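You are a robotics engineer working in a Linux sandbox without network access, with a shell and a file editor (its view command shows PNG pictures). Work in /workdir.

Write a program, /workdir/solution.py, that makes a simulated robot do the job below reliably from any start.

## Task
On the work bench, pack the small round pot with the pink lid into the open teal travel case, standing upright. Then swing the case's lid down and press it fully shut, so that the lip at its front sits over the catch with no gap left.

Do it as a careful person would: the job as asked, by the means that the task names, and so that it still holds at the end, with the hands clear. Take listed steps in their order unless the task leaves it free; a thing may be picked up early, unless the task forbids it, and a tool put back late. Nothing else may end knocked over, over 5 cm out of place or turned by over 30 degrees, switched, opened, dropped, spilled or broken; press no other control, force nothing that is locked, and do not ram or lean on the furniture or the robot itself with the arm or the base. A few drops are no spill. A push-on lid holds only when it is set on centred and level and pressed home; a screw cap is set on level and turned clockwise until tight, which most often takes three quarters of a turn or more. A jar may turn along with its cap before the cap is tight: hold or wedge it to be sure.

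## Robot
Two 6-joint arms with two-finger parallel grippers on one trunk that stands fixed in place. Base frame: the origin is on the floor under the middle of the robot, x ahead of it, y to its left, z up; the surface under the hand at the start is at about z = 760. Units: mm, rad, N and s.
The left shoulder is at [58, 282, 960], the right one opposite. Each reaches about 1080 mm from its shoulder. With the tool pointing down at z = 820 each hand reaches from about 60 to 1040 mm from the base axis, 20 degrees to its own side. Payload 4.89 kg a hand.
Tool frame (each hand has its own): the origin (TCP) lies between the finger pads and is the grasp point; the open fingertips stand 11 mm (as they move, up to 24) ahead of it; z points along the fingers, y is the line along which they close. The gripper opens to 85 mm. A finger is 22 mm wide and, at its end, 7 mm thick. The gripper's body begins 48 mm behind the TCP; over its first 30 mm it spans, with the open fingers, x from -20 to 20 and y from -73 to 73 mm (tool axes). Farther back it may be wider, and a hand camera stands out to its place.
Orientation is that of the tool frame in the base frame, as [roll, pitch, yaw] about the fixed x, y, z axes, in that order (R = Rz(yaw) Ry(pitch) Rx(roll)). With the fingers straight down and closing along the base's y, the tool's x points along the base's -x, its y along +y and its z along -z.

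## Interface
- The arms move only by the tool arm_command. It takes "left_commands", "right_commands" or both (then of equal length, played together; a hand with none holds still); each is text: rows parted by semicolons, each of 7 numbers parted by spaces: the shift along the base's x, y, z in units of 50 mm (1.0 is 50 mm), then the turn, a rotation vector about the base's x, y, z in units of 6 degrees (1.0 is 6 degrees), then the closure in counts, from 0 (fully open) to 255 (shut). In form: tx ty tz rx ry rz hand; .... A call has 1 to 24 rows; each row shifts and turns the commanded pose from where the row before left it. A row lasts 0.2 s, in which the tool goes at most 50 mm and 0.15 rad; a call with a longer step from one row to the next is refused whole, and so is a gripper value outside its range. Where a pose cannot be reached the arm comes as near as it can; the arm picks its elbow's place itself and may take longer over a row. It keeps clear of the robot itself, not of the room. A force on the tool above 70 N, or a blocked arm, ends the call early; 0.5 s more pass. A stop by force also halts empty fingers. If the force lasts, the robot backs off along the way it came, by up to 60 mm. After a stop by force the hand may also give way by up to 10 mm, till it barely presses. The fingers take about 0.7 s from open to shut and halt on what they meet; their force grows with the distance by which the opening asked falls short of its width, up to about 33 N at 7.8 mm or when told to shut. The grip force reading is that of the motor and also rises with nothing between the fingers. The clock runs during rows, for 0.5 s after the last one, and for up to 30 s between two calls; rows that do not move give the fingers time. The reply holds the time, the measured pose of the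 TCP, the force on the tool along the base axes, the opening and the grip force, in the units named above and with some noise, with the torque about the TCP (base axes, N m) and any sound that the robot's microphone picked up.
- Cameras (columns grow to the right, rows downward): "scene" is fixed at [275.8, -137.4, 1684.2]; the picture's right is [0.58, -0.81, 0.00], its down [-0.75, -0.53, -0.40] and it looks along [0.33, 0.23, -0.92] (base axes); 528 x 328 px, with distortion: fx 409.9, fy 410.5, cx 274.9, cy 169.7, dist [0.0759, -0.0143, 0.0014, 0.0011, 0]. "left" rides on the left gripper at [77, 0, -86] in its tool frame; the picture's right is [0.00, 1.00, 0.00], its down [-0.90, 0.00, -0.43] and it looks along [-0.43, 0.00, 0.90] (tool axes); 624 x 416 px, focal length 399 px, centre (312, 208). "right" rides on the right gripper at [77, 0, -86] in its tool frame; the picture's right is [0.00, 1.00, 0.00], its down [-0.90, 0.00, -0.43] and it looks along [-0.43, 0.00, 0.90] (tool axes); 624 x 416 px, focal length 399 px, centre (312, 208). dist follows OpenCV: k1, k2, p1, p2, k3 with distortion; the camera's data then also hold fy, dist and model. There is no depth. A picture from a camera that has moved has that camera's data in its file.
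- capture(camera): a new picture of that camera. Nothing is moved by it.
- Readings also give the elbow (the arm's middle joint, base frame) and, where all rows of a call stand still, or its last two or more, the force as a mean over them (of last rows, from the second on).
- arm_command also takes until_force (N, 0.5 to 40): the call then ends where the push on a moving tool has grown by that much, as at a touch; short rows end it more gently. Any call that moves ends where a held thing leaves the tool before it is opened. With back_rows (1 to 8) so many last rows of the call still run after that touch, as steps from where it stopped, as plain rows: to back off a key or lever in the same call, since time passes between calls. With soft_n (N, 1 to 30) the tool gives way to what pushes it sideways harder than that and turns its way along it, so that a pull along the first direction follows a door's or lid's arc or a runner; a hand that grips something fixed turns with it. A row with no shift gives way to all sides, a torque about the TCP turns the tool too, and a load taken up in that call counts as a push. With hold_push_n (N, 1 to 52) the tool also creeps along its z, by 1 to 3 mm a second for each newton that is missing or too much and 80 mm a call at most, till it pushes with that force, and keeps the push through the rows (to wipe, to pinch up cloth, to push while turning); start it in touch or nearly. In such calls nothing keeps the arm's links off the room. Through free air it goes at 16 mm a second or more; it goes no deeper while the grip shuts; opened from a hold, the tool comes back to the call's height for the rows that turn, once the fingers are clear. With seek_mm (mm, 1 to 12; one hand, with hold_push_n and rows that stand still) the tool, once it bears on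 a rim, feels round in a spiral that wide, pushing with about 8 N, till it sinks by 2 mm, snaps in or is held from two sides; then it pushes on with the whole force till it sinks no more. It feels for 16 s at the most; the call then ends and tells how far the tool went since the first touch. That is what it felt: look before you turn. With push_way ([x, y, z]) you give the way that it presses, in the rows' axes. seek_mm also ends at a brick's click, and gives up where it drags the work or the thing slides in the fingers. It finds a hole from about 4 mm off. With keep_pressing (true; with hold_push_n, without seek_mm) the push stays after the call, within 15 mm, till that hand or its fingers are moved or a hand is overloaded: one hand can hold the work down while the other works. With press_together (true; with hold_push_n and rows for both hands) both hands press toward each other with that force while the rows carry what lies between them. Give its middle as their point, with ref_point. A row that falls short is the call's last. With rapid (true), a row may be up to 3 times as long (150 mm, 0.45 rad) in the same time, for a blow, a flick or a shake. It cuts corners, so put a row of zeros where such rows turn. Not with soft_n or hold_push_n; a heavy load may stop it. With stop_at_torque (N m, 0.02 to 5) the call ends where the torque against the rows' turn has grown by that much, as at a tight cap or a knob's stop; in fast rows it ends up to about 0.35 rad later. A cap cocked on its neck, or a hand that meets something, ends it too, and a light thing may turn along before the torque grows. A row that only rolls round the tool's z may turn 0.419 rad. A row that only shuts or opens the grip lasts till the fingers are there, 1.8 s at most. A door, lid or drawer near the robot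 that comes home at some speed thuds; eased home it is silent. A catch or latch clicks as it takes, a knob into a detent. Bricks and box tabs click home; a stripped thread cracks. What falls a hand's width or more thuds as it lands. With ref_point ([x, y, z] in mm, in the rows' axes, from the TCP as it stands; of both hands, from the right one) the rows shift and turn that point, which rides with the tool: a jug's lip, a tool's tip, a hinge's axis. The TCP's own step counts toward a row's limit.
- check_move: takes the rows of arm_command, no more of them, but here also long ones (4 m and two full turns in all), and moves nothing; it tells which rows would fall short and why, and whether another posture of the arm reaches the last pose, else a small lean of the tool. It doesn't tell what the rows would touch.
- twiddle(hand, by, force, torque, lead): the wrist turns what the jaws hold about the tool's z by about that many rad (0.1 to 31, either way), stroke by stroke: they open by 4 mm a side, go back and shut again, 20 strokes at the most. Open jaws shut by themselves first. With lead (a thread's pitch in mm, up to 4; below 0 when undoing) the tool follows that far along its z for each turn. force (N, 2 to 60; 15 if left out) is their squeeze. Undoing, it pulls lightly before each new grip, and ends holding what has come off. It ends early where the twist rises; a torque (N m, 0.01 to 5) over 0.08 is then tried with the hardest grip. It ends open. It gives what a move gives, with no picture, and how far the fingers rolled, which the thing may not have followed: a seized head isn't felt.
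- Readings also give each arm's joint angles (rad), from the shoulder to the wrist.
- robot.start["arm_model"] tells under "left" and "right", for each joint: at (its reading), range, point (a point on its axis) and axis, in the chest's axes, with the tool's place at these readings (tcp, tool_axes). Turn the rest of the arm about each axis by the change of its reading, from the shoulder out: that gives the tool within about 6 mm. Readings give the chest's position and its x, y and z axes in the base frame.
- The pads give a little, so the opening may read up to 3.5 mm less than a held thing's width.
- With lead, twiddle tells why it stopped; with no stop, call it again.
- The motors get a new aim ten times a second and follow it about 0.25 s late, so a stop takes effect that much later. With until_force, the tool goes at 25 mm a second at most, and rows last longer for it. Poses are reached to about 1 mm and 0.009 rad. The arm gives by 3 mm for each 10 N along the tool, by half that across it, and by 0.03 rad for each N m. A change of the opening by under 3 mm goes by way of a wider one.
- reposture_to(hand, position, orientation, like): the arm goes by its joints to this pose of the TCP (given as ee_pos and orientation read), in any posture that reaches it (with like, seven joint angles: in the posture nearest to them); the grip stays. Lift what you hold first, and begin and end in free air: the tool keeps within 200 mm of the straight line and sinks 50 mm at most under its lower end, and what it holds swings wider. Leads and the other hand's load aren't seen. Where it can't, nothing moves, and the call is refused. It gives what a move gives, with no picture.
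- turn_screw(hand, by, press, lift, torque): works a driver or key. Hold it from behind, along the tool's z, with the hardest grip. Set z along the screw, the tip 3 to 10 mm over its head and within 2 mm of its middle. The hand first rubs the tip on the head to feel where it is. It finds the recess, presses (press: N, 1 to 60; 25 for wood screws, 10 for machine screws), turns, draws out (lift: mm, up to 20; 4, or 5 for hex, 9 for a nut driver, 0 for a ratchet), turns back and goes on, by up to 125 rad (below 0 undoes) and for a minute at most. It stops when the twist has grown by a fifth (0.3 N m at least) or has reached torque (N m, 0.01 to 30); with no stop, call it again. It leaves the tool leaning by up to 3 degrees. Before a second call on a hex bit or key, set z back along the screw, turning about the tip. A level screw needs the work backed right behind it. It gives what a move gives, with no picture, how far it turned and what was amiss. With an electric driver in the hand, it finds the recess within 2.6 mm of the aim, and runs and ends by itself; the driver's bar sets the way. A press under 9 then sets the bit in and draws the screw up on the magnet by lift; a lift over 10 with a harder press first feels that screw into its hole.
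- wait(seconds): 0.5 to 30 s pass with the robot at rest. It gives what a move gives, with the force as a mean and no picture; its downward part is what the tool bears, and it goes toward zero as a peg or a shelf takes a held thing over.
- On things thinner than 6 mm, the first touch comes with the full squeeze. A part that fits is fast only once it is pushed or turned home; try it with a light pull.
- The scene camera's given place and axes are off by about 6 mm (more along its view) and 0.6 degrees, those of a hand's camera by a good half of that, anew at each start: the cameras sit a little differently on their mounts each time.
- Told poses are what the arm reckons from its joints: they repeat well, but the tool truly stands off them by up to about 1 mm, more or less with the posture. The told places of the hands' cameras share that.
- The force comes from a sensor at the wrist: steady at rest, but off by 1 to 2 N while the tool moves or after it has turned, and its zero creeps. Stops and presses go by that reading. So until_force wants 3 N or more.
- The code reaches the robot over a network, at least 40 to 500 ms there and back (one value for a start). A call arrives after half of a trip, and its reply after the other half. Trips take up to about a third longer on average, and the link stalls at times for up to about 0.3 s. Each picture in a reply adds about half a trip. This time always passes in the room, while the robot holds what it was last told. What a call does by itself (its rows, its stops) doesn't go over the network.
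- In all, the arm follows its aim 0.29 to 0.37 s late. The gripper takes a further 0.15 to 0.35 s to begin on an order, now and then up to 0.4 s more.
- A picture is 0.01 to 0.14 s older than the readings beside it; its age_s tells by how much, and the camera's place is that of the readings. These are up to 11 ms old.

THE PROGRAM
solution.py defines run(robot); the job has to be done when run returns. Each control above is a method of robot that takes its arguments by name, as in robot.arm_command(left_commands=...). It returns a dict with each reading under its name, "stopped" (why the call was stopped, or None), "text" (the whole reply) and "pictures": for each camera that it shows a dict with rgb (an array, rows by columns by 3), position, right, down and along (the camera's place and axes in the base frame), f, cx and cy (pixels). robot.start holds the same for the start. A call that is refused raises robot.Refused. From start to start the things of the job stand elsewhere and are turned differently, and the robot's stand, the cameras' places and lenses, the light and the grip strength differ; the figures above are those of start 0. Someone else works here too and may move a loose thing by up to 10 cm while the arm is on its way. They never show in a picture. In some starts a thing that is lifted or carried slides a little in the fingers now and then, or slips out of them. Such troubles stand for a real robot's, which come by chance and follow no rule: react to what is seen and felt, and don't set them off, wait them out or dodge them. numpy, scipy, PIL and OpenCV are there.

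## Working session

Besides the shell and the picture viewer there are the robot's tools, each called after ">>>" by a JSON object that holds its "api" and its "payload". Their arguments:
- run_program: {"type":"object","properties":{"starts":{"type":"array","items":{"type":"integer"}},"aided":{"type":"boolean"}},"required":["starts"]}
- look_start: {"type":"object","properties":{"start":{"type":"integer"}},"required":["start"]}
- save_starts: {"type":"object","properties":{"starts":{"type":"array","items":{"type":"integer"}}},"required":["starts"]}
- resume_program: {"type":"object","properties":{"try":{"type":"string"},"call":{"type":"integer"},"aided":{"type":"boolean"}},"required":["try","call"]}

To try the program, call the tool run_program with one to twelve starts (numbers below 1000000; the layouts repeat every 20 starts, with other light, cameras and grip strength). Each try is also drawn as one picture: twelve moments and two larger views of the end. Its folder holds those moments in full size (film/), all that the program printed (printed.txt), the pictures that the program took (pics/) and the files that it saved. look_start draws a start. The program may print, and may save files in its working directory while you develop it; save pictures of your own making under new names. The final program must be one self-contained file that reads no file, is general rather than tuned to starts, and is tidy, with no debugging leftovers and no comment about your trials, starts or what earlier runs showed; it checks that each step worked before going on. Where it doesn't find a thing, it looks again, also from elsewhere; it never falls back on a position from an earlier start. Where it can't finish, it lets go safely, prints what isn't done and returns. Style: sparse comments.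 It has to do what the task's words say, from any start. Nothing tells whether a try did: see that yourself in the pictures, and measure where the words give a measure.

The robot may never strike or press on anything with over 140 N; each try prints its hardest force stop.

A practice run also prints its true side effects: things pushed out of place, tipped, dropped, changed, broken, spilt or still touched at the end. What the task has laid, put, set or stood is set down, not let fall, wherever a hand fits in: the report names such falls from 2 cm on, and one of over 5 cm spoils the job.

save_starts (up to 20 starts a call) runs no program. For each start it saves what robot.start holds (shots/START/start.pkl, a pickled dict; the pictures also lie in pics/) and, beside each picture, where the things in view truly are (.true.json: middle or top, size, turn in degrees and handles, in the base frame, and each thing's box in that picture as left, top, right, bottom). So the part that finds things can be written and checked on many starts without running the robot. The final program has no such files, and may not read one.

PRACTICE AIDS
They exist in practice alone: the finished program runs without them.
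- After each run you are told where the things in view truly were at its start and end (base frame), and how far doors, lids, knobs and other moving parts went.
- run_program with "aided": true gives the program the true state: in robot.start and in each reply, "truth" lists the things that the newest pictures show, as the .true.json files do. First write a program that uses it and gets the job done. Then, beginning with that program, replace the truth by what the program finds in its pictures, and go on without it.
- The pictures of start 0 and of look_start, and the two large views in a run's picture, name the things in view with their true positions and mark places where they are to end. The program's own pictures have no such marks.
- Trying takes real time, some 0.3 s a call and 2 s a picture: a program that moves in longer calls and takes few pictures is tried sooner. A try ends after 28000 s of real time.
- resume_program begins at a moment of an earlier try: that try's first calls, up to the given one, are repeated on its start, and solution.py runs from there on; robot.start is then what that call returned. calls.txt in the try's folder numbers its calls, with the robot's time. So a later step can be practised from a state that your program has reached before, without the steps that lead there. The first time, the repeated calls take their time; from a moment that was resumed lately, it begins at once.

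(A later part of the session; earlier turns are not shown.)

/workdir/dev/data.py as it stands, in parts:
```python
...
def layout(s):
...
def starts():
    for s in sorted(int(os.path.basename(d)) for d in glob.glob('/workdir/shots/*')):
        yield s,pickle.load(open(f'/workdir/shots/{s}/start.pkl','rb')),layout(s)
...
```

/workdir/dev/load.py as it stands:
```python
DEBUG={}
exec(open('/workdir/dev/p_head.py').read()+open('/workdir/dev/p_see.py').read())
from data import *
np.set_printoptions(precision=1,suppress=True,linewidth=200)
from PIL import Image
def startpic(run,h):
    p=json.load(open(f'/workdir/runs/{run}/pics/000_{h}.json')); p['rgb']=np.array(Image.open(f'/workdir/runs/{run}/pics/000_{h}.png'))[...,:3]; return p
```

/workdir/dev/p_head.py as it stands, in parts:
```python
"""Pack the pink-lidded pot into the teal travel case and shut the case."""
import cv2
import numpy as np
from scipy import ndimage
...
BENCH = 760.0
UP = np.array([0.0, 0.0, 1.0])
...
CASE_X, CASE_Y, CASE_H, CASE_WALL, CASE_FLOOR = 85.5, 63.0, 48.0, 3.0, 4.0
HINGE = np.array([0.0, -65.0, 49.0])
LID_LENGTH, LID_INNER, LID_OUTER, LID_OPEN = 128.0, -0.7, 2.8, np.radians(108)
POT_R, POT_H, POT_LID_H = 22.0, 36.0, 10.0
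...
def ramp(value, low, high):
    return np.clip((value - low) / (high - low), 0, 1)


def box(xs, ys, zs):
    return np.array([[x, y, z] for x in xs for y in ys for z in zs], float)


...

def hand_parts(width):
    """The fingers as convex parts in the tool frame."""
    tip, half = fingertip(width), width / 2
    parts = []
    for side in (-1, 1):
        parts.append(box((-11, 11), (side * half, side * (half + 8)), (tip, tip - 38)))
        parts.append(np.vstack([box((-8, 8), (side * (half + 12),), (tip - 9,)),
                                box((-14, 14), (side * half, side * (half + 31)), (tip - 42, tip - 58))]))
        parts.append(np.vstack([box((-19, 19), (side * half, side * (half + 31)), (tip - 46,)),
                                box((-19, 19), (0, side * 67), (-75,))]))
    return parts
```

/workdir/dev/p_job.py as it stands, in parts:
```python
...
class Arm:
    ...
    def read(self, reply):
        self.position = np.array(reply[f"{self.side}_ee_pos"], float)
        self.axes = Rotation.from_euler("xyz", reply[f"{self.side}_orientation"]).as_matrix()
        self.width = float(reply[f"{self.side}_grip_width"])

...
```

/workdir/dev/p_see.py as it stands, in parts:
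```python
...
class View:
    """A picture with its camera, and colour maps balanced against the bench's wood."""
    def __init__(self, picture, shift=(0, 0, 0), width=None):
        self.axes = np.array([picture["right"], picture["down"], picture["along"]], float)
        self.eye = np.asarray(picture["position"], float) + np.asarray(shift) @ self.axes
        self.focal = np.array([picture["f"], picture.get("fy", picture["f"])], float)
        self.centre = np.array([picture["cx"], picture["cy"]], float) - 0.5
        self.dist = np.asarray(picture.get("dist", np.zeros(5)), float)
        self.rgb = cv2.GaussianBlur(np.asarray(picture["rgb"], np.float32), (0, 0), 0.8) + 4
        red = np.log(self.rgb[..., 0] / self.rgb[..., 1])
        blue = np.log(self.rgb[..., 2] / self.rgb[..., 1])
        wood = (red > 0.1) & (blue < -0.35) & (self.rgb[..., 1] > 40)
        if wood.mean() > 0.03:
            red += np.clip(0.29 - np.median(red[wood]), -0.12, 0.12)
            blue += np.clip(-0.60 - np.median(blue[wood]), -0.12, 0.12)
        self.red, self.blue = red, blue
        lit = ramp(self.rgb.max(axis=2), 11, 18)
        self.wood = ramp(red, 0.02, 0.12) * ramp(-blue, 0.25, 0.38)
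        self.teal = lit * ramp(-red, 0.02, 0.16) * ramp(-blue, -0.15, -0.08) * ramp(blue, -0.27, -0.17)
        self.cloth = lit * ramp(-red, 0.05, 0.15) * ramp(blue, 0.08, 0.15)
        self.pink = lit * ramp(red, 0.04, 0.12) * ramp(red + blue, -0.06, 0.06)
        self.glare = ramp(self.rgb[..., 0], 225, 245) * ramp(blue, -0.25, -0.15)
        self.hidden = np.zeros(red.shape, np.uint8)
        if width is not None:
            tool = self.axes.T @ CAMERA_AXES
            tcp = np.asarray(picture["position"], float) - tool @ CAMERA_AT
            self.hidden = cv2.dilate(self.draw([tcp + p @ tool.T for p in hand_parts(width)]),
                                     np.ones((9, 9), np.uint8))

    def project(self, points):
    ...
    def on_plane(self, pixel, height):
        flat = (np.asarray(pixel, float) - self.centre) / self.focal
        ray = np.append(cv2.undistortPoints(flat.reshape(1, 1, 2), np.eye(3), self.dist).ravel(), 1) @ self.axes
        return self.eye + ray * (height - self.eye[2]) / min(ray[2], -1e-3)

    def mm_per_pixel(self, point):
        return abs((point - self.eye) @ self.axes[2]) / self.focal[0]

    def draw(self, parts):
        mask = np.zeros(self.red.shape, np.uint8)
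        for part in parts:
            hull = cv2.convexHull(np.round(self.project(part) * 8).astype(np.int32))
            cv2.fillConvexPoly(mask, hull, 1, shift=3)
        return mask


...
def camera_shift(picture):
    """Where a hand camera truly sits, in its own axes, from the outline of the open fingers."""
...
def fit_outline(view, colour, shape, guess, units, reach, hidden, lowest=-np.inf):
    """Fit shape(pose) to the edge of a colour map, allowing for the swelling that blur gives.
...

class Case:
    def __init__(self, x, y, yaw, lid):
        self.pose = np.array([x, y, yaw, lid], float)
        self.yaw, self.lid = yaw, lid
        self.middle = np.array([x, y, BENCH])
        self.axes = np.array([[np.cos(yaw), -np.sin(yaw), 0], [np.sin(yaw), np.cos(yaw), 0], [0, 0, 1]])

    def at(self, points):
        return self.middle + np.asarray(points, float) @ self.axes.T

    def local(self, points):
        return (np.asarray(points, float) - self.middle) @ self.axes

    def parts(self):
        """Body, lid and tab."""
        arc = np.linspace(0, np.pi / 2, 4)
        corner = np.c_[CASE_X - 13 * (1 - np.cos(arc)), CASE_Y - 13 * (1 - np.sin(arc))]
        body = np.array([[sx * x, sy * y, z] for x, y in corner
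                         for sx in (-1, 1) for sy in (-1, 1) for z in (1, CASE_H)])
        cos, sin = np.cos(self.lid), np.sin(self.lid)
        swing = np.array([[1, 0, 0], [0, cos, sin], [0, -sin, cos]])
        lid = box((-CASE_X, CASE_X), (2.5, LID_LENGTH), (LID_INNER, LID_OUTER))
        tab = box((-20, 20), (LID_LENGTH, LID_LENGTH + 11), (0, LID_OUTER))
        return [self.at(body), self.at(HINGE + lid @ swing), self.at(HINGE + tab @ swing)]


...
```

```bash
cd /workdir; f=runs/012_start100/log.txt; grep -E 'TRUTH|STOP|axes|names' $f | cut -c1-150 | sed 's/STOP.*//' | awk 'NR<40'; ls runs/012_start100/v*.pkl | xargs -n1 basename | tr '\n' ' '; cat > dev/mont.py <<'E'
import sys,glob,pickle,cv2,numpy as np
fs=sorted(glob.glob(sys.argv[1]+'/v*.pkl'))
if len(sys.argv)>3: fs=[fs[int(i)] for i in sys.argv[3].split(',')]
ims=[]
for f in fs:
    im=pickle.load(open(f,'rb'))['pic']['rgb'][...,::-1]
    im=cv2.resize(im,(468,312)).copy(); cv2.putText(im,f.split('/')[-1][:-4],(5,15),0,0.5,(0,255,255),1); ims.append(im)
n=3 if len(ims)>4 else 2
while len(ims)%n: ims.append(np.zeros_like(ims[0]))
cv2.imwrite(sys.argv[2],np.vstack([np.hstack(ims[i:i+n]) for i in range(0,len(ims),n)]))
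E
python3 dev/mont.py runs/012_start100 dev/m.png 1,2,5,10,11,19,20,32,33
```

```text
      # axes [-0.0, -0.5, 0.9] [-0.0, -0.9, -0.5]
2 [30.9] l [420.0, 170.1, 790.6] F[0.0, 0.8, 2.3] w44.0 uf4 
      # TRUTH [425.0, 170.0, 781.0] [425.0, 184.0, 782.0] {'name': 'pink pot lid', 'centre': [425.0, 184.0, 782.0], 'size': [44.0, 44.0, 10.0], 'yaw':
      # TRUTH [425.0, 170.0, 781.0] [425.0, 184.0, 782.0] {'name': 'pink pot lid', 'centre': [425.0, 184.0, 782.0], 'size': [44.0, 44.0, 10.0], 'yaw':
27 [70.1] l [420.0, 169.4, 789.7] F[0.8, 0.3, 0.3] w42.9 uf4 
      # TRUTH [424.0, 186.0, 779.0] [424.0, 186.0, 765.0] {'name': 'pink pot lid', 'centre': [424.0, 186.0, 765.0], 'size': [44.0, 44.0, 10.0], 'yaw':
      # TRUTH [424.0, 186.0, 779.0] [424.0, 186.0, 765.0] {'name': 'pink pot lid', 'centre': [424.0, 186.0, 765.0], 'size': [44.0, 44.0, 10.0], 'yaw':
52 [110.6] l [612.0, -10.1, 788.9] F[-0.3, -0.2, 0.6] w44.0 uf4 
      # TRUTH [612.0, -10.0, 783.0] [612.0, -10.0, 769.0] {'name': 'pink pot lid', 'centre': [612.0, -10.0, 769.0], 'size': [44.0, 44.0, 10.0], 'yaw':
      # TRUTH [612.0, -10.0, 783.0] [612.0, -10.0, 769.0] {'name': 'pink pot lid', 'centre': [612.0, -10.0, 769.0], 'size': [44.0, 44.0, 10.0], 'yaw':
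      # TRUTH [476.0, -26.0, 781.0] [489.0, -30.0, 782.0] {'name': 'pink pot lid', 'centre': [489.0, -30.0, 782.0], 'size': [44.0, 44.0, 10.0], 'yaw':
99 [186.9] l [576.8, -20.5, 792.4] F[-0.2, 0.2, 0.7] w42.9 uf4 
      # TRUTH [577.0, -21.0, 785.0] [573.0, -8.0, 786.0] {'name': 'pink pot lid', 'centre': [573.0, -8.0, 786.0], 'size': [44.0, 44.0, 10.0], 'yaw': 1
      # TRUTH [577.0, -21.0, 785.0] [573.0, -8.0, 786.0] {'name': 'pink pot lid', 'centre': [573.0, -8.0, 786.0], 'size': [44.0, 44.0, 10.0], 'yaw': 1
125 [231.2] l [420.1, 169.3, 787.5] F[-0.1, 0.0, 3.2] w42.9 uf4 
      # TRUTH [421.0, 174.0, 777.0] [421.0, 174.0, 791.0] {'name': 'pink pot lid', 'centre': [421.0, 174.0, 791.0], 'size': [44.0, 44.0, 10.0], 'yaw':
v008_left.pkl v010_left.pkl v012_left.pkl v014_left.pkl v016_left.pkl v018_left.pkl v019_scene.pkl v023_left.pkl v033_left.pkl v035_left.pkl v037_left.pkl v039_left.pkl v041_left.pkl v043_left.pkl v044_scene.pkl v048_left.pkl v058_left.pkl v060_left.pkl v062_left.pkl v064_left.pkl v066_left.pkl v068_left.pkl v069_right.pkl v073_left.pkl v087_left.pkl v089_left.pkl v091_left.pkl v095_left.pkl v105_left.pkl v107_left.pkl v109_left.pkl v111_left.pkl v113_left.pkl v115_left.pkl v116_right.pkl v120_left.pkl v131_left.pkl v133_left.pkl v135_left.pkl 
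```

View /workdir/dev/m.png

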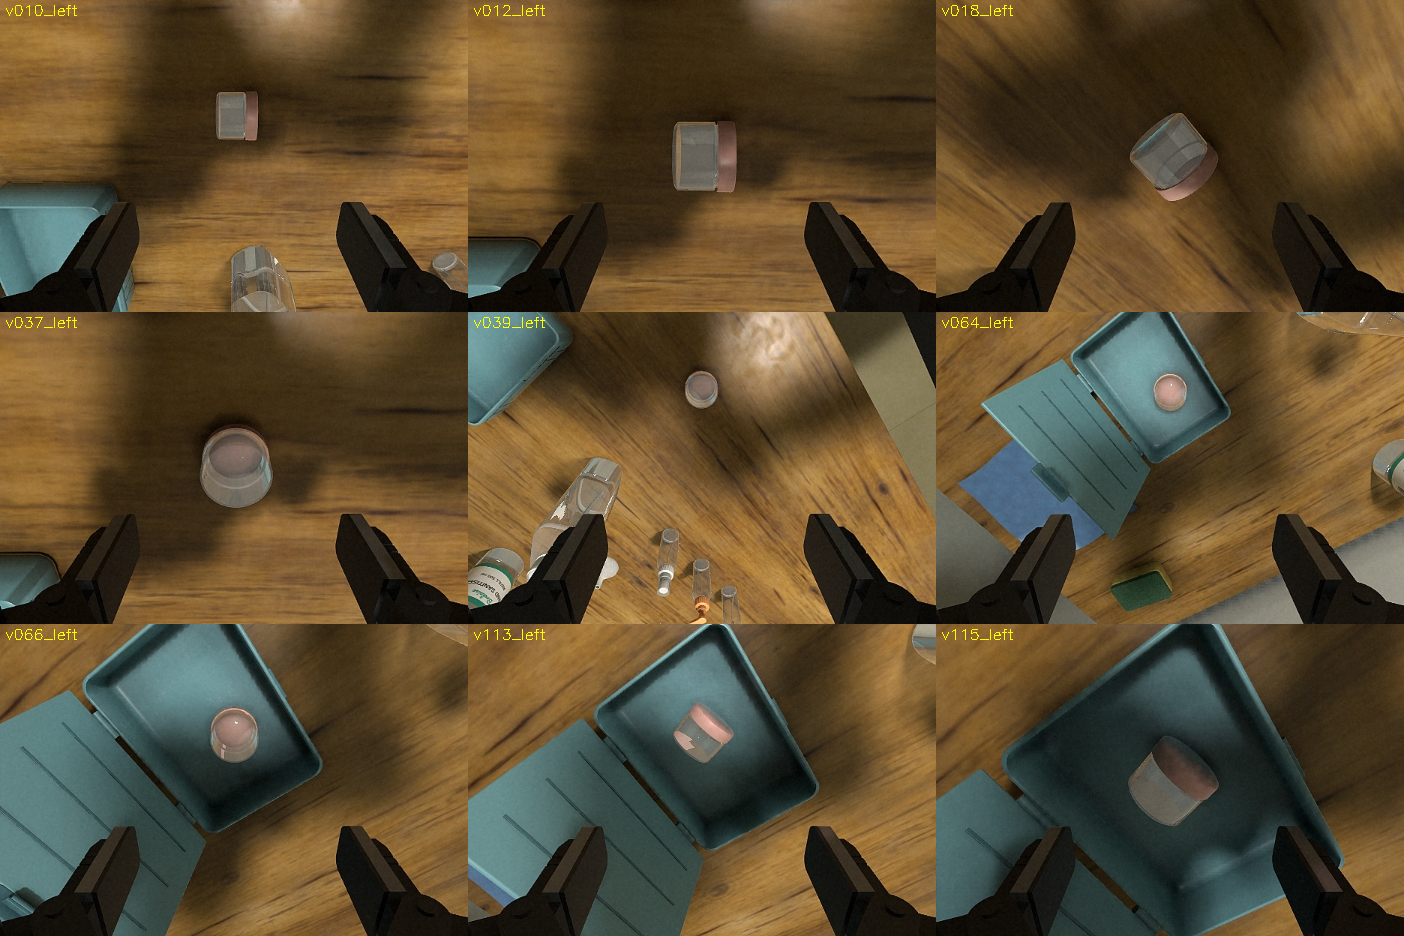

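```bash
cd /workdir; sed -n '/^74 /,/^82 /p' runs/012_start100/log.txt | cut -c1-210; python3 - <<'E'
import pickle,cv2,numpy as np
fs=['011_start118/v020_right','011_start118/v024_right','010_start105/v026_right','010_start106/v024_right']
ims=[cv2.resize(pickle.load(open(f'/workdir/runs/{f}.pkl','rb'))['pic']['rgb'][...,::-1],(468,312)) for f in fs]
cv2.imwrite('/workdir/dev/m.png',np.vstack([np.hstack(ims[:2]),np.hstack(ims[2:])]))
E
```

```text
74 [142.4] l [611.7, -9.8, 788.7] F[0.3, 0.4, 0.5] w44.0
75 [144.2] l [611.9, -9.8, 853.9] F[0.4, 0.5, 0.1] w44.0 | pot [612.0, -11.0, 847.0] 180 case [591.0, -20.0, 764.0] 180.0 lid 108.0
76 [148.5] l [491.0, 102.6, 853.3] F[3.6, -1.6, 1.8] w44.0 | pot [494.0, 98.0, 849.0] 129 case [591.0, -20.0, 764.0] 180.0 lid 108.0
77 [149.4] l [491.1, 102.6, 853.3] F[3.6, -1.4, 1.5] w44.0
78 [151.6] l [480.4, 109.5, 842.8] F[0.6, 0.6, -0.3] w44.0 uf4 | pot [483.0, 105.0, 838.0] 129 case [591.0, -20.0, 764.0] 180.0 lid 108.0
79 [153.5] l [471.3, 115.7, 833.3] F[-0.2, -0.3, -0.3] w44.0 uf4 | pot [474.0, 111.0, 829.0] 129 case [591.0, -20.0, 764.0] 180.0 lid 108.0
80 [155.0] l [471.3, 115.7, 833.3] F[-0.3, 0.2, 0.0] w62.1 | pot [477.0, -22.0, 782.0] 87 case [591.0, -20.0, 764.0] 180.0 lid 108.0
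81 [156.2] l [471.2, 115.2, 913.8] F[-0.5, -0.7, 0.4] w62.1 | pot [476.0, -26.0, 781.0] 89 case [591.0, -20.0, 764.0] 180.0 lid 108.0
82 [157.1] l [471.5, 114.3, 913.9] F[-0.3, -0.3, -0.4] w62.1
```

View /workdir/dev/m.png

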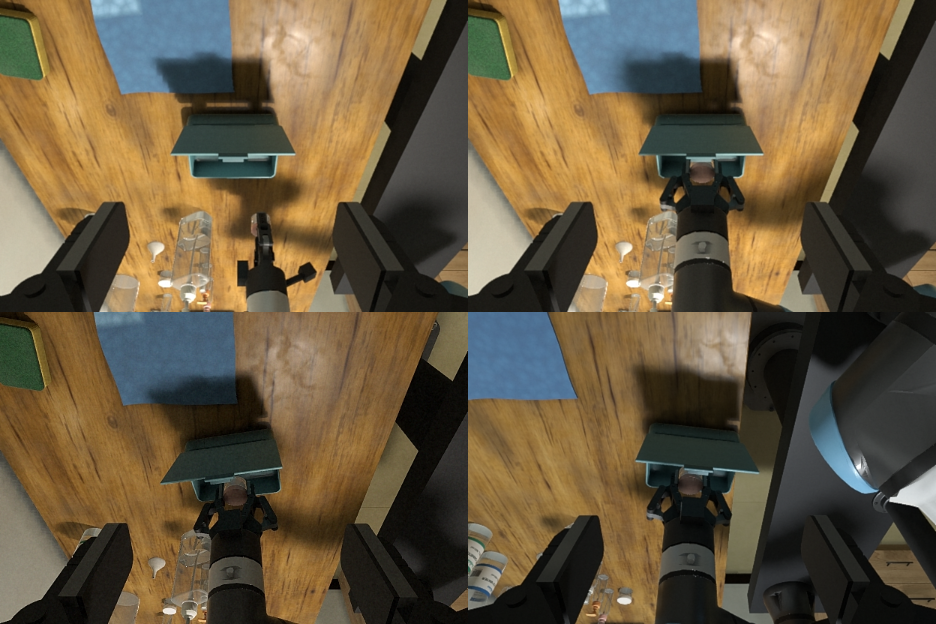

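```bash
cd /workdir/dev; cp p_see.py p_see_v1.py; cp p_job.py p_job_v1.py; python3 - <<'E'
s=open('p_see.py').read()
i=s.index('class Case:')
s=s[:i]+'''def slide(view, layers, point, reach):
    """Slide masks over their evidence maps. Gives the best sum and where it puts the point."""
    x, y, w, h = cv2.boundingRect(np.maximum.reduce([mask for mask, _ in layers]))
    if min(w, h) < 4:
        return 0.0, point
    stride = 1 + max(w, h) // 120
    margin = int(min(150, reach / view.mm_per_pixel(point)) / stride)

    def crop(image, border):
        to_image = np.array([[stride, 0, x - border * stride], [0, stride, y - border * stride]], float)
        size = (w // stride + 2 * border, h // stride + 2 * border)
        return cv2.warpAffine(image.astype(np.float32), to_image, size,
                              flags=cv2.INTER_NEAREST | cv2.WARP_INVERSE_MAP)

    match = sum(cv2.matchTemplate(crop(evidence, margin), crop(mask, 0), cv2.TM_CCORR)
                for mask, evidence in layers)
    _, score, _, place = cv2.minMaxLoc(match)
    return score * stride ** 2, view.on_plane(view.project(point) + stride * (np.array(place) - margin), point[2])


def patches(view, mask, height, most):
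    """The largest patches of a mask: where each lies at that height, and its area in square mm."""
    _, _, stats, centres = cv2.connectedComponentsWithStats(mask.astype(np.uint8))
    for label in 1 + np.argsort(-stats[1:, cv2.CC_STAT_AREA])[:most]:
        spot = view.on_plane(centres[label], height)
        yield spot, stats[label, cv2.CC_STAT_AREA] * view.mm_per_pixel(spot) ** 2


class Case:
    def __init__(self, x, y, yaw, lid):
        self.pose = np.array([x, y, yaw, lid], float)
        self.yaw, self.lid = yaw, lid
        self.middle = np.array([x, y, BENCH])
        self.axes = np.array([[np.cos(yaw), -np.sin(yaw), 0], [np.sin(yaw), np.cos(yaw), 0], [0, 0, 1]])

    def at(self, points):
        return self.middle + np.asarray(points, float) @ self.axes.T

    def on_lid(self, points):
        cos, sin = np.cos(self.lid), np.sin(self.lid)
        return self.at(HINGE + np.asarray(points, float) @ [[1, 0, 0], [0, cos, sin], [0, -sin, cos]])

    def covers(self, point):
        return bool(np.all(np.abs((point - self.middle) @ self.axes)[:2] < [CASE_X, CASE_Y]))

    def floor_at(self, point):
        return BENCH + CASE_FLOOR * self.covers(point)

    def parts(self):
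        """Body, lid and tab."""
        arc = np.linspace(0, np.pi / 2, 4)
        corner = np.c_[CASE_X - 13 * (1 - np.cos(arc)), CASE_Y - 13 * (1 - np.sin(arc))]
        body = [[sx * x, sy * y, z] for x, y in corner for sx in (-1, 1) for sy in (-1, 1) for z in (1, CASE_H)]
        lid = box((-CASE_X, CASE_X), (2.5, LID_LENGTH), (LID_INNER, LID_OUTER))
        tab = box((-20, 20), (LID_LENGTH, LID_LENGTH + 11), (0, LID_OUTER))
        return [self.at(body), self.on_lid(lid), self.on_lid(tab)]

    def shell(self):
        """Points on the walls and the lid."""
        xs, ys = np.linspace(-CASE_X, CASE_X, 22), np.linspace(-CASE_Y, CASE_Y, 16)
        zs = np.linspace(8, CASE_H, 6)
        walls = np.vstack([box(xs, ys[[0, -1]], zs), box(xs[[0, -1]], ys, zs)])
        return np.vstack([self.at(walls), self.on_lid(box(xs, np.linspace(0, LID_LENGTH + 11, 18), [0]))])


def find_case(view, lids=(LID_OPEN,)):
    """The case that best explains a teal patch, or None."""
    clear = 1.0 - view.hidden
    evidence = (view.teal - view.wood - view.cloth) * clear
    other = cv2.erode((view.teal + view.wood + view.cloth < 0.3).astype(np.uint8), square(5))
    hidden = view.hidden | cv2.dilate(other, square(7))
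    teal = cv2.morphologyEx((view.teal * clear > 0.5).astype(np.uint8), cv2.MORPH_CLOSE, square(7))
    best, best_score = None, 0.0
    for spot, area in patches(view, teal, BENCH + CASE_H, 3):
        if area < 6000:
            continue
        guesses = []
        for lid, yaw in product(lids, np.radians(np.arange(-84, 85, 12))):
            rim = spot
            for _ in range(2):
                score, rim = slide(view, [(view.draw(Case(*rim[:2], yaw, lid).parts()), evidence)], rim, 70)
            guesses.append((score, *rim[:2], yaw, lid))
        for _, *guess in sorted(guesses, reverse=True)[:2]:
            pose, seen, fitting = fit_outline(view, view.teal, lambda p: Case(*p).parts(), guess,
                                              [1, 1, 100, 100], 18, hidden, BENCH + CASE_H - 8)
            inside = (view.draw(Case(*pose).parts()) > 0) & (hidden == 0)
            note2(pose, seen, fitting, view.teal[inside].mean())
            if seen > 0.5 and fitting > 0.6 and view.teal[inside].mean() > 0.6 and seen * fitting > best_score:
                best, best_score = Case(*pose), seen * fitting
    return best


class Pot:
    """The pot's middle, and its axis from the foot to the lid."""

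    def __init__(self, middle, axis):
        self.middle, self.axis = middle, axis
        self.upright, self.lying = axis[2] > 0.9, abs(axis[2]) < 0.1

    def parts(self):
        """Lid and body."""
        top, foot = self.middle + self.axis * POT_H / 2, self.middle - self.axis * POT_H / 2
        neck = top - self.axis * POT_LID_H
        return [cylinder(neck, top, POT_R), cylinder(foot, neck, POT_R - 0.5)]

    def masks(self, view):
        """Where the lid shows plainly, where through the clear body, and where the body alone shows."""
        lid, body = (view.draw([part]) for part in self.parts())
        behind = lid & body if (view.eye - self.middle) @ self.axis < 0 else np.zeros_like(lid)
        return lid - behind, behind, body & (1 - lid)


def find_pot(view, case):
    """The pot, standing, lying or upside down, that best explains a pink patch, or None."""
    clear = 1.0 - view.hidden
    pink = np.maximum(view.pink, view.glare)
    ground = np.maximum(view.wood, view.teal)
    evidence = [(2 * pink - 1) * clear, (1 - 2 * ground) * clear, (0.7 - 1.4 * ground - 0.7 * pink) * clear]
    axes = [UP, -UP] + [heading(angle) for angle in np.radians(np.arange(0, 360, 15))]
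    found = []
    for spot, area in patches(view, cv2.morphologyEx((pink * clear > 0.5).astype(np.uint8), cv2.MORPH_OPEN, square(3)),
                              BENCH + POT_R, 10):
        if not 250 < area < 4000:
            continue
        guesses = []
        for axis in axes:
            pot = Pot(level(spot, case.floor_at(spot) + (POT_H / 2 if axis[2] else POT_R)), axis)
            for _ in range(2):
                score, middle = slide(view, list(zip(pot.masks(view), evidence)), pot.middle, 25)
                pot = Pot(middle, axis)
            guesses.append((score, pot))
        score, pot = max(guesses, key=lambda guess: guess[0])
        plain, behind, body = pot.masks(view)
        lid = (plain | behind) > 0
        pot.q = (score / (lid.sum() + body.sum()), pink[lid].mean(), np.mean((view.red + view.blue / 2)[lid]), area, [round(g[0] / score, 2) for g in guesses[:2]] + [round(max(g[0] for g in guesses[2:]) / score, 2)])
        found.append(pot)
    return found
'''
s=s.replace('np.ones((9, 9), np.uint8))','square(9))').replace('''self.hidden = cv2.dilate(self.draw([tcp + p @ tool.T for p in hand_parts(width)]),
                                     square(9))''','self.hidden = cv2.dilate(self.draw([tcp + p @ tool.T for p in finger_parts(width)]), square(9))')
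open('p_see.py','w').write(s)
s=open('p_head.py').read()
s=s.replace('import cv2\n','from itertools import product\n\nimport cv2\n').replace('def hand_parts','def finger_parts')
s=s.replace('''def box(xs''','''def heading(angle):
    return np.array([np.cos(angle), np.sin(angle), 0.0])


def level(point, height):
    return np.array([point[0], point[1], height], float)


def square(size):
    return np.ones((size, size), np.uint8)


def cylinder(start, end, radius):
    axis = (end - start) / np.linalg.norm(end - start)
    across = np.cross(axis, [1, 0, 0] if abs(axis[0]) < 0.7 else [0, 1, 0])
    across /= np.linalg.norm(across)
    angles = np.linspace(0, 2 * np.pi, 24, endpoint=False)[:, None]
    ring = radius * (np.cos(angles) * across + np.sin(angles) * np.cross(axis, across))
    return np.vstack([start + ring, end + ring])


def box(xs''')
open('p_head.py','w').write(s)
E
sed -i 's/^DEBUG={}/note2=lambda *a:None/' load.py
cat > t_pot.py <<'E'
from load import *
import time,re
run='012_start100'; sh=camera_shift(startpic('009_start100','left')); case=Case(591,-20,0,LID_OPEN)
T={19:([425,171,782],[0,1,0]),44:([424,186,778],[0,0,-1]),69:([612,-10,782],[0,0,-1]),91:([477,-26,782],[.95,-.3,0]),116:([577,-20,786],[-.3,.95,0]),135:([421,174,778],[0,0,1])}
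for f in sorted(glob.glob(f'/workdir/runs/{run}/v*.pkl')):
    d=pickle.load(open(f,'rb')); n=int(f.split('/v')[-1][:3]); h=f.split('_')[-1][:-4]
    if n in(23,48,73,95,120): continue
    m,a=T[min(k for k in T if k>=n)]
    v=View(d['pic'],sh*(h=='left'),None if h=='scene' else d['rest'].get(h+'_grip_width',85)); t=time.time(); ps=find_pot(v,case)
    print(n,h[0],' | '.join(f"{(p.middle-m)[:2].round()} {np.degrees(np.arccos(np.clip(p.axis@a,-1,1))):.0f} {p.q[0]:.2f} {p.q[1]:.2f} {p.q[2]:.2f} {p.q[3]:.0f} {p.q[4]}" for p in ps if p.q[0]>0.3 or np.linalg.norm(p.middle-m)<30),round(time.time()-t,1))
E
python3 t_pot.py; python3 - <<'E'
import os; os.chdir('/workdir/dev'); import sys; sys.path.insert(0,'.')
import load
from load import *
load.note2=lambda *a:print(*a)
d=pickle.load(open('/workdir/runs/011_start118/v024_right.pkl','rb')); find_case(View(d['pic'],width=85))
E
```

```text
8 l [ 1. -1.] 90 0.61 0.27 0.05 499 [-0.69, 1.0, 0.96] | [424.  53.] 75 0.85 0.52 -0.02 455 [0.8, 0.95, 1.0] 0.3
10 l [-0. -1.] 0 0.67 0.86 0.19 496 [-0.7, 0.95, 1.0] 0.3
12 l [-0.  1.] 0 0.60 0.79 0.18 476 [-0.76, 0.92, 1.0] 0.3
14 l [ 1. -3.] 0 0.63 0.63 0.13 489 [-0.56, 0.98, 1.0] 0.2
16 l [ 1. -2.] 0 0.62 0.54 0.11 463 [-0.57, 0.87, 1.0] 0.3
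18 l [ 1. -2.] 0 0.61 0.45 0.09 457 [-0.48, 0.71, 1.0] 0.3
19 s  0.1
33 l [-2. -2.] 0 0.75 0.56 0.08 760 [-0.01, 1.0, 0.39] | [421.  48.] 90 0.85 0.40 -0.01 322 [0.67, 0.8, 1.0] 0.3
35 l [ 0. -1.] 0 0.74 0.57 0.08 653 [-0.12, 1.0, 0.42] 0.3
37 l [ 1. -0.] 0 0.71 0.54 0.08 540 [-0.34, 1.0, 0.48] 0.3
39 l [-0. -2.] 0 0.78 0.54 0.07 760 [-0.1, 1.0, 0.34] 0.2
41 l [ 0. -1.] 0 0.70 0.51 0.07 644 [-0.21, 1.0, 0.26] 0.3
43 l [ 0. -0.] 0 0.68 0.55 0.08 541 [-0.33, 1.0, 0.33] 0.3
44 s [ 3. -3.] 0 0.70 0.43 0.06 527 [-0.21, 1.0, 0.47] 0.3
58 l [-1.  2.] 0 0.79 0.80 0.11 1312 [0.54, 1.0, 0.33] 0.2
60 l [-1.  2.] 0 0.72 0.70 0.09 1038 [0.25, 1.0, 0.35] 0.3
62 l [-1.  3.] 0 0.65 0.42 0.02 502 [-0.47, 1.0, 0.41] 0.2
64 l [-3. -1.] 0 0.78 0.81 0.12 1321 [0.55, 1.0, 0.38] 0.2
66 l [-2.  0.] 0 0.74 0.74 0.11 1092 [0.3, 1.0, 0.43] 0.2
68 l [-2.  1.] 0 0.69 0.38 0.03 451 [-0.51, 1.0, 0.42] 0.2
69 r  0.0
87 l [1. 1.] 6 0.62 0.88 0.15 692 [-0.3, 0.75, 1.0] 0.2
89 l [1. 1.] 6 0.62 0.86 0.15 688 [-0.23, 0.73, 1.0] 0.2
91 l [2. 1.] 90 0.62 0.31 0.06 530 [-0.01, 1.0, 0.94] 0.2
105 l [-2. -0.] 90 0.54 0.38 0.03 645 [-0.53, 1.0, 0.8] 0.2
107 l [-1. -0.] 90 0.60 0.43 0.05 686 [-0.44, 1.0, 0.81] 0.3
109 l [-1. -1.] 90 0.59 0.47 0.04 663 [-0.54, 1.0, 0.64] 0.3
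111 l [-2. -1.] 90 0.58 0.39 0.04 622 [-0.49, 1.0, 0.82] 0.3
113 l [-1. -3.] 90 0.61 0.47 0.06 627 [-0.29, 1.0, 0.76] 0.2
115 l [ 1. -2.] 90 0.54 0.38 0.02 604 [-0.64, 1.0, 0.77] 0.2
116 r  0.0
131 l [-1. -2.] 0 0.86 0.95 0.20 1678 [1.0, 0.87, 0.37] | [423.  53.] 90 0.86 0.52 -0.01 506 [0.73, 0.92, 1.0] 0.2
133 l [-0. -1.] 0 0.83 0.94 0.20 1645 [1.0, 0.76, 0.48] 0.2
135 l [ 0. -0.] 0 0.77 0.92 0.20 1619 [1.0, 0.63, 0.6] 0.2
[490.6 -55.8  -0.    1.9] 0.897196261682243 0.6354166666666666 0.8524454
[494.6 -42.9   0.2   1.9] 0.7857142857142857 0.33766233766233766 0.8118622
```

```bash
cd /workdir/dev; python3 - <<'E'
s=open('p_see.py').read()
s=s.replace("evidence = [(2 * pink - 1) * clear, (1 - 2 * ground) * clear, (0.7 - 1.4 * ground - 0.7 * pink) * clear]","evidence = [(share * (2 * pink - share) + 0.6 * (1 - 2 * ground)) * clear for share in (0.95, 0.5, 0)]")
open('p_see.py','w').write(s)
E
python3 t_pot.py | awk '{print}' | cut -c1-75 | sed -n '1,7p;10p;13p;17p;20,40p'; cat > t_map.py <<'E'
from load import *
rows=[]
for n,m in [(12,[425,171,782]),(18,[425,171,782]),(37,[424,186,778]),(62,[612,-10,782]),(91,[477,-26,782]),(107,[577,-20,786]),(109,[577,-20,786]),(115,[577,-20,786]),(135,[421,174,778])]:
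    p=pickle.load(open('/workdir/runs/012_start100/v%03d_left.pkl'%n,'rb'))['pic']; v=View(p)
    c=v.project(np.array(m,float)).astype(int); r=int(42/v.mm_per_pixel(np.array(m,float))); sl=np.s_[c[1]-r:c[1]+r,c[0]-r:c[0]+r]
    a=p['rgb'][...,::-1]; b=(np.dstack([v.teal,v.wood,v.pink]).clip(0,1)*255).astype(np.uint8)
    c=np.dstack([(ramp(v.red,-0.5,0.5)*255).astype(np.uint8)]*3)
    rows.append(np.vstack([cv2.resize(x[sl],(150,150)) for x in (a,b,c)]))
cv2.imwrite('m.png',np.hstack(rows))
E
python3 t_map.py
```

```text
8 l [-0. -2.] 0 0.74 0.86 0.18 499 [0.03, 0.56, 1.0] | [431.  62.] 90 0.86 
10 l [-0. -1.] 0 0.76 0.86 0.19 496 [0.02, 0.54, 1.0] 0.3
12 l [-0. -0.] 0 0.69 0.81 0.18 476 [-0.04, 0.51, 1.0] 0.3
14 l [ 1. -3.] 0 0.65 0.63 0.13 489 [0.07, 0.56, 1.0] 0.2
16 l [ 1. -2.] 0 0.58 0.54 0.11 463 [0.03, 0.52, 1.0] 0.3
18 l [ 1. -2.] 0 0.54 0.45 0.09 457 [0.05, 0.42, 1.0] 0.3
19 s  0.1
37 l [ 1. -0.] 0 0.64 0.54 0.08 540 [0.42, 1.0, 0.87] 0.3
43 l [ 1. -0.] 0 0.63 0.55 0.08 541 [0.46, 1.0, 0.72] 0.3
62 l [ 0. -1.] 0 0.55 0.44 0.05 502 [0.31, 1.0, 0.7] 0.2
68 l [ 1. -1.] 0 0.55 0.39 0.05 451 [0.23, 1.0, 0.7] 0.2
69 r  0.0
87 l [1. 1.] 6 0.77 0.88 0.15 692 [0.32, 0.56, 1.0] 0.2
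89 l [1. 1.] 6 0.77 0.86 0.15 688 [0.37, 0.57, 1.0] 0.2
91 l [1. 1.] 6 0.73 0.91 0.18 530 [0.15, 0.65, 1.0] 0.3
105 l [-2. -0.] 6 0.63 0.83 0.15 645 [0.18, 0.66, 1.0] 0.2
107 l [-0. -0.] 6 0.67 0.80 0.14 686 [0.29, 0.72, 1.0] 0.3
109 l [-1.  0.] 6 0.53 0.63 0.06 663 [0.36, 0.91, 1.0] 0.2
111 l [-2. -2.] 6 0.67 0.87 0.16 622 [0.22, 0.67, 1.0] 0.2
113 l [-2. -2.] 6 0.71 0.81 0.15 627 [0.45, 0.76, 1.0] 0.3
115 l [-1. -1.] 6 0.56 0.65 0.07 604 [0.21, 0.73, 1.0] 0.2
116 r  0.0
131 l [-2. -2.] 0 1.39 0.95 0.20 1678 [1.0, 0.79, 0.56] | [432.  62.] 0 0.8
133 l [-1. -1.] 0 1.31 0.94 0.20 1645 [1.0, 0.73, 0.63] 0.3
135 l [-2. -0.] 0 1.20 0.91 0.20 1619 [1.0, 0.67, 0.71] 0.3
```

View /workdir/dev/m.png

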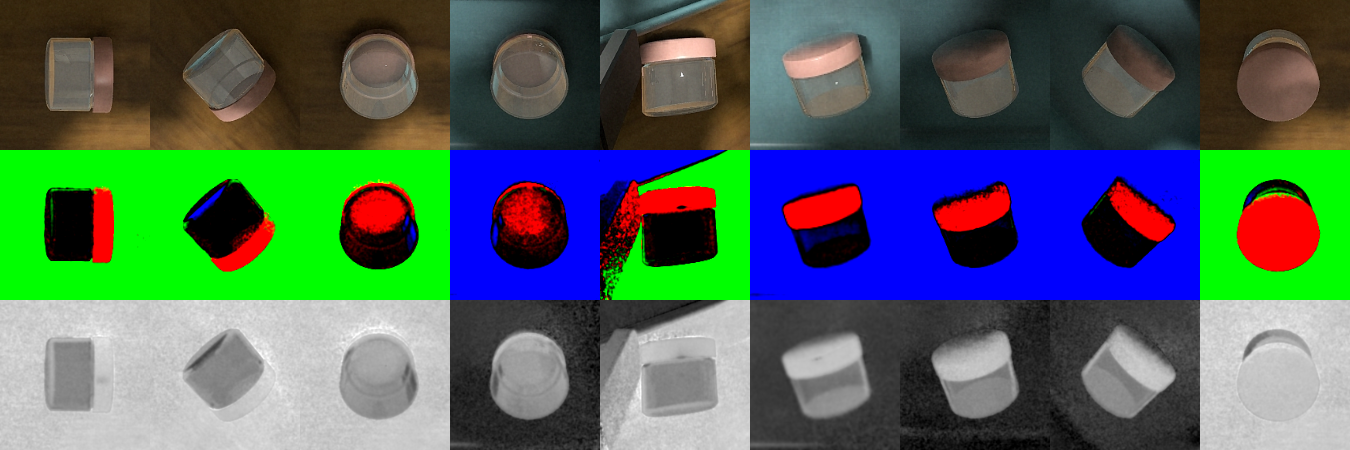

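```bash
cd /workdir/dev; cat > t_pot2.py <<'E'
from load import *
import re,collections
G=collections.defaultdict(list); B=[]
def rec(kind,name,v,case,m):
    ps=find_pot(v,case); good=[p for p in ps if np.linalg.norm((p.middle-m)[:2])<35]
    if not good: print('miss',name,kind)
    else:
        p=max(good,key=lambda p:p.q[0]); G[kind].append([*(p.middle-m)[:2],100*p.upright,*(100*np.array(p.q[:3])),100*max(p.q[4][1:])])
    for p in ps:
        if p not in good and p.q[0]>0.35 and p.q[2]>0.0: B.append((name,kind,p.middle.round().tolist(),np.round(p.q[:4],2).tolist()))
for s,d,T in starts():
    rec('scene',s,View(d['pictures']['scene']),Case(*T['case'][:2],np.radians(T['case'][2]),LID_OPEN),T['pot'])
for r in sorted(glob.glob('/workdir/runs/01[01]_*')):
    run=os.path.basename(r); T=layout(int(run.split('start')[1])); sh=camera_shift(startpic(run,'left')); case=Case(*T['case'][:2],np.radians(T['case'][2]),LID_OPEN)
    fs=sorted(glob.glob(r+'/v*left.pkl'))
    for f,k in zip(fs,['1080','950','850',None,'788','placed']):
        if not k: continue
        d=pickle.load(open(f,'rb')); m=T['pot'] if k!='placed' else np.array(d['rest']['left_ee_pos'])
        rec(k,run,View(d['pic'],sh,d['rest']['left_grip_width']),case,m)
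for k in G:
    a=np.array(G[k]); print(k,len(a),'min',a.min(0).round(),'max',a.max(0).round())
print(len(B)); [print(b) for b in sorted(B,key=lambda b:-b[3][2])[:12]]
E
python3 t_pot2.py
```

```text
scene 60 min [-14. -20. 100.  84.  78.   8.  77.] max [ 19.  23. 100. 159. 100.  19.  90.]
1080 19 min [ -1.  -2. 100. 133.  93.  18.  76.] max [  2.   2. 100. 150.  99.  21.  80.]
950 19 min [ -1.  -1. 100. 130.  92.  18.  70.] max [  2.   1. 100. 138.  96.  20.  75.]
850 19 min [ -2.  -1. 100. 118.  91.  18.  68.] max [  1.   1. 100. 127.  94.  20.  72.]
788 19 min [ -3.  -1. 100. 101.  87.  16.  80.] max [ -0.   2. 100. 120.  93.  20.  94.]
placed 19 min [ -1.  -2. 100. 126.  91.  16.  75.] max [  2.   2. 100. 137.  96.  20.  78.]
29
(40, 'scene', [641.0, 582.0, 782.0], [1.13, 0.92, 0.19, 416.89])
(4, 'scene', [674.0, 514.0, 782.0], [0.4, 0.63, 0.13, 879.44])
(9, 'scene', [382.0, 225.0, 778.0], [0.7, 0.37, 0.07, 259.87])
(14, 'scene', [268.0, 94.0, 778.0], [0.78, 0.45, 0.07, 454.41])
(10, 'scene', [551.0, 584.0, 778.0], [1.31, 0.98, 0.05, 3936.74])
(66, 'scene', [561.0, 474.0, 782.0], [0.67, 0.74, 0.05, 1217.7])
(73, 'scene', [658.0, 568.0, 782.0], [0.56, 0.31, 0.05, 355.68])
(5, 'scene', [291.0, 195.0, 778.0], [0.68, 0.35, 0.04, 393.51])
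(10, 'scene', [250.0, 223.0, 782.0], [0.78, 0.75, 0.04, 708.16])
(11, 'scene', [653.0, 537.0, 782.0], [0.5, 0.31, 0.04, 601.28])
(7, 'scene', [275.0, 159.0, 782.0], [0.74, 0.64, 0.03, 669.45])
(15, 'scene', [712.0, 262.0, 782.0], [0.83, 0.75, 0.02, 1512.54])
```

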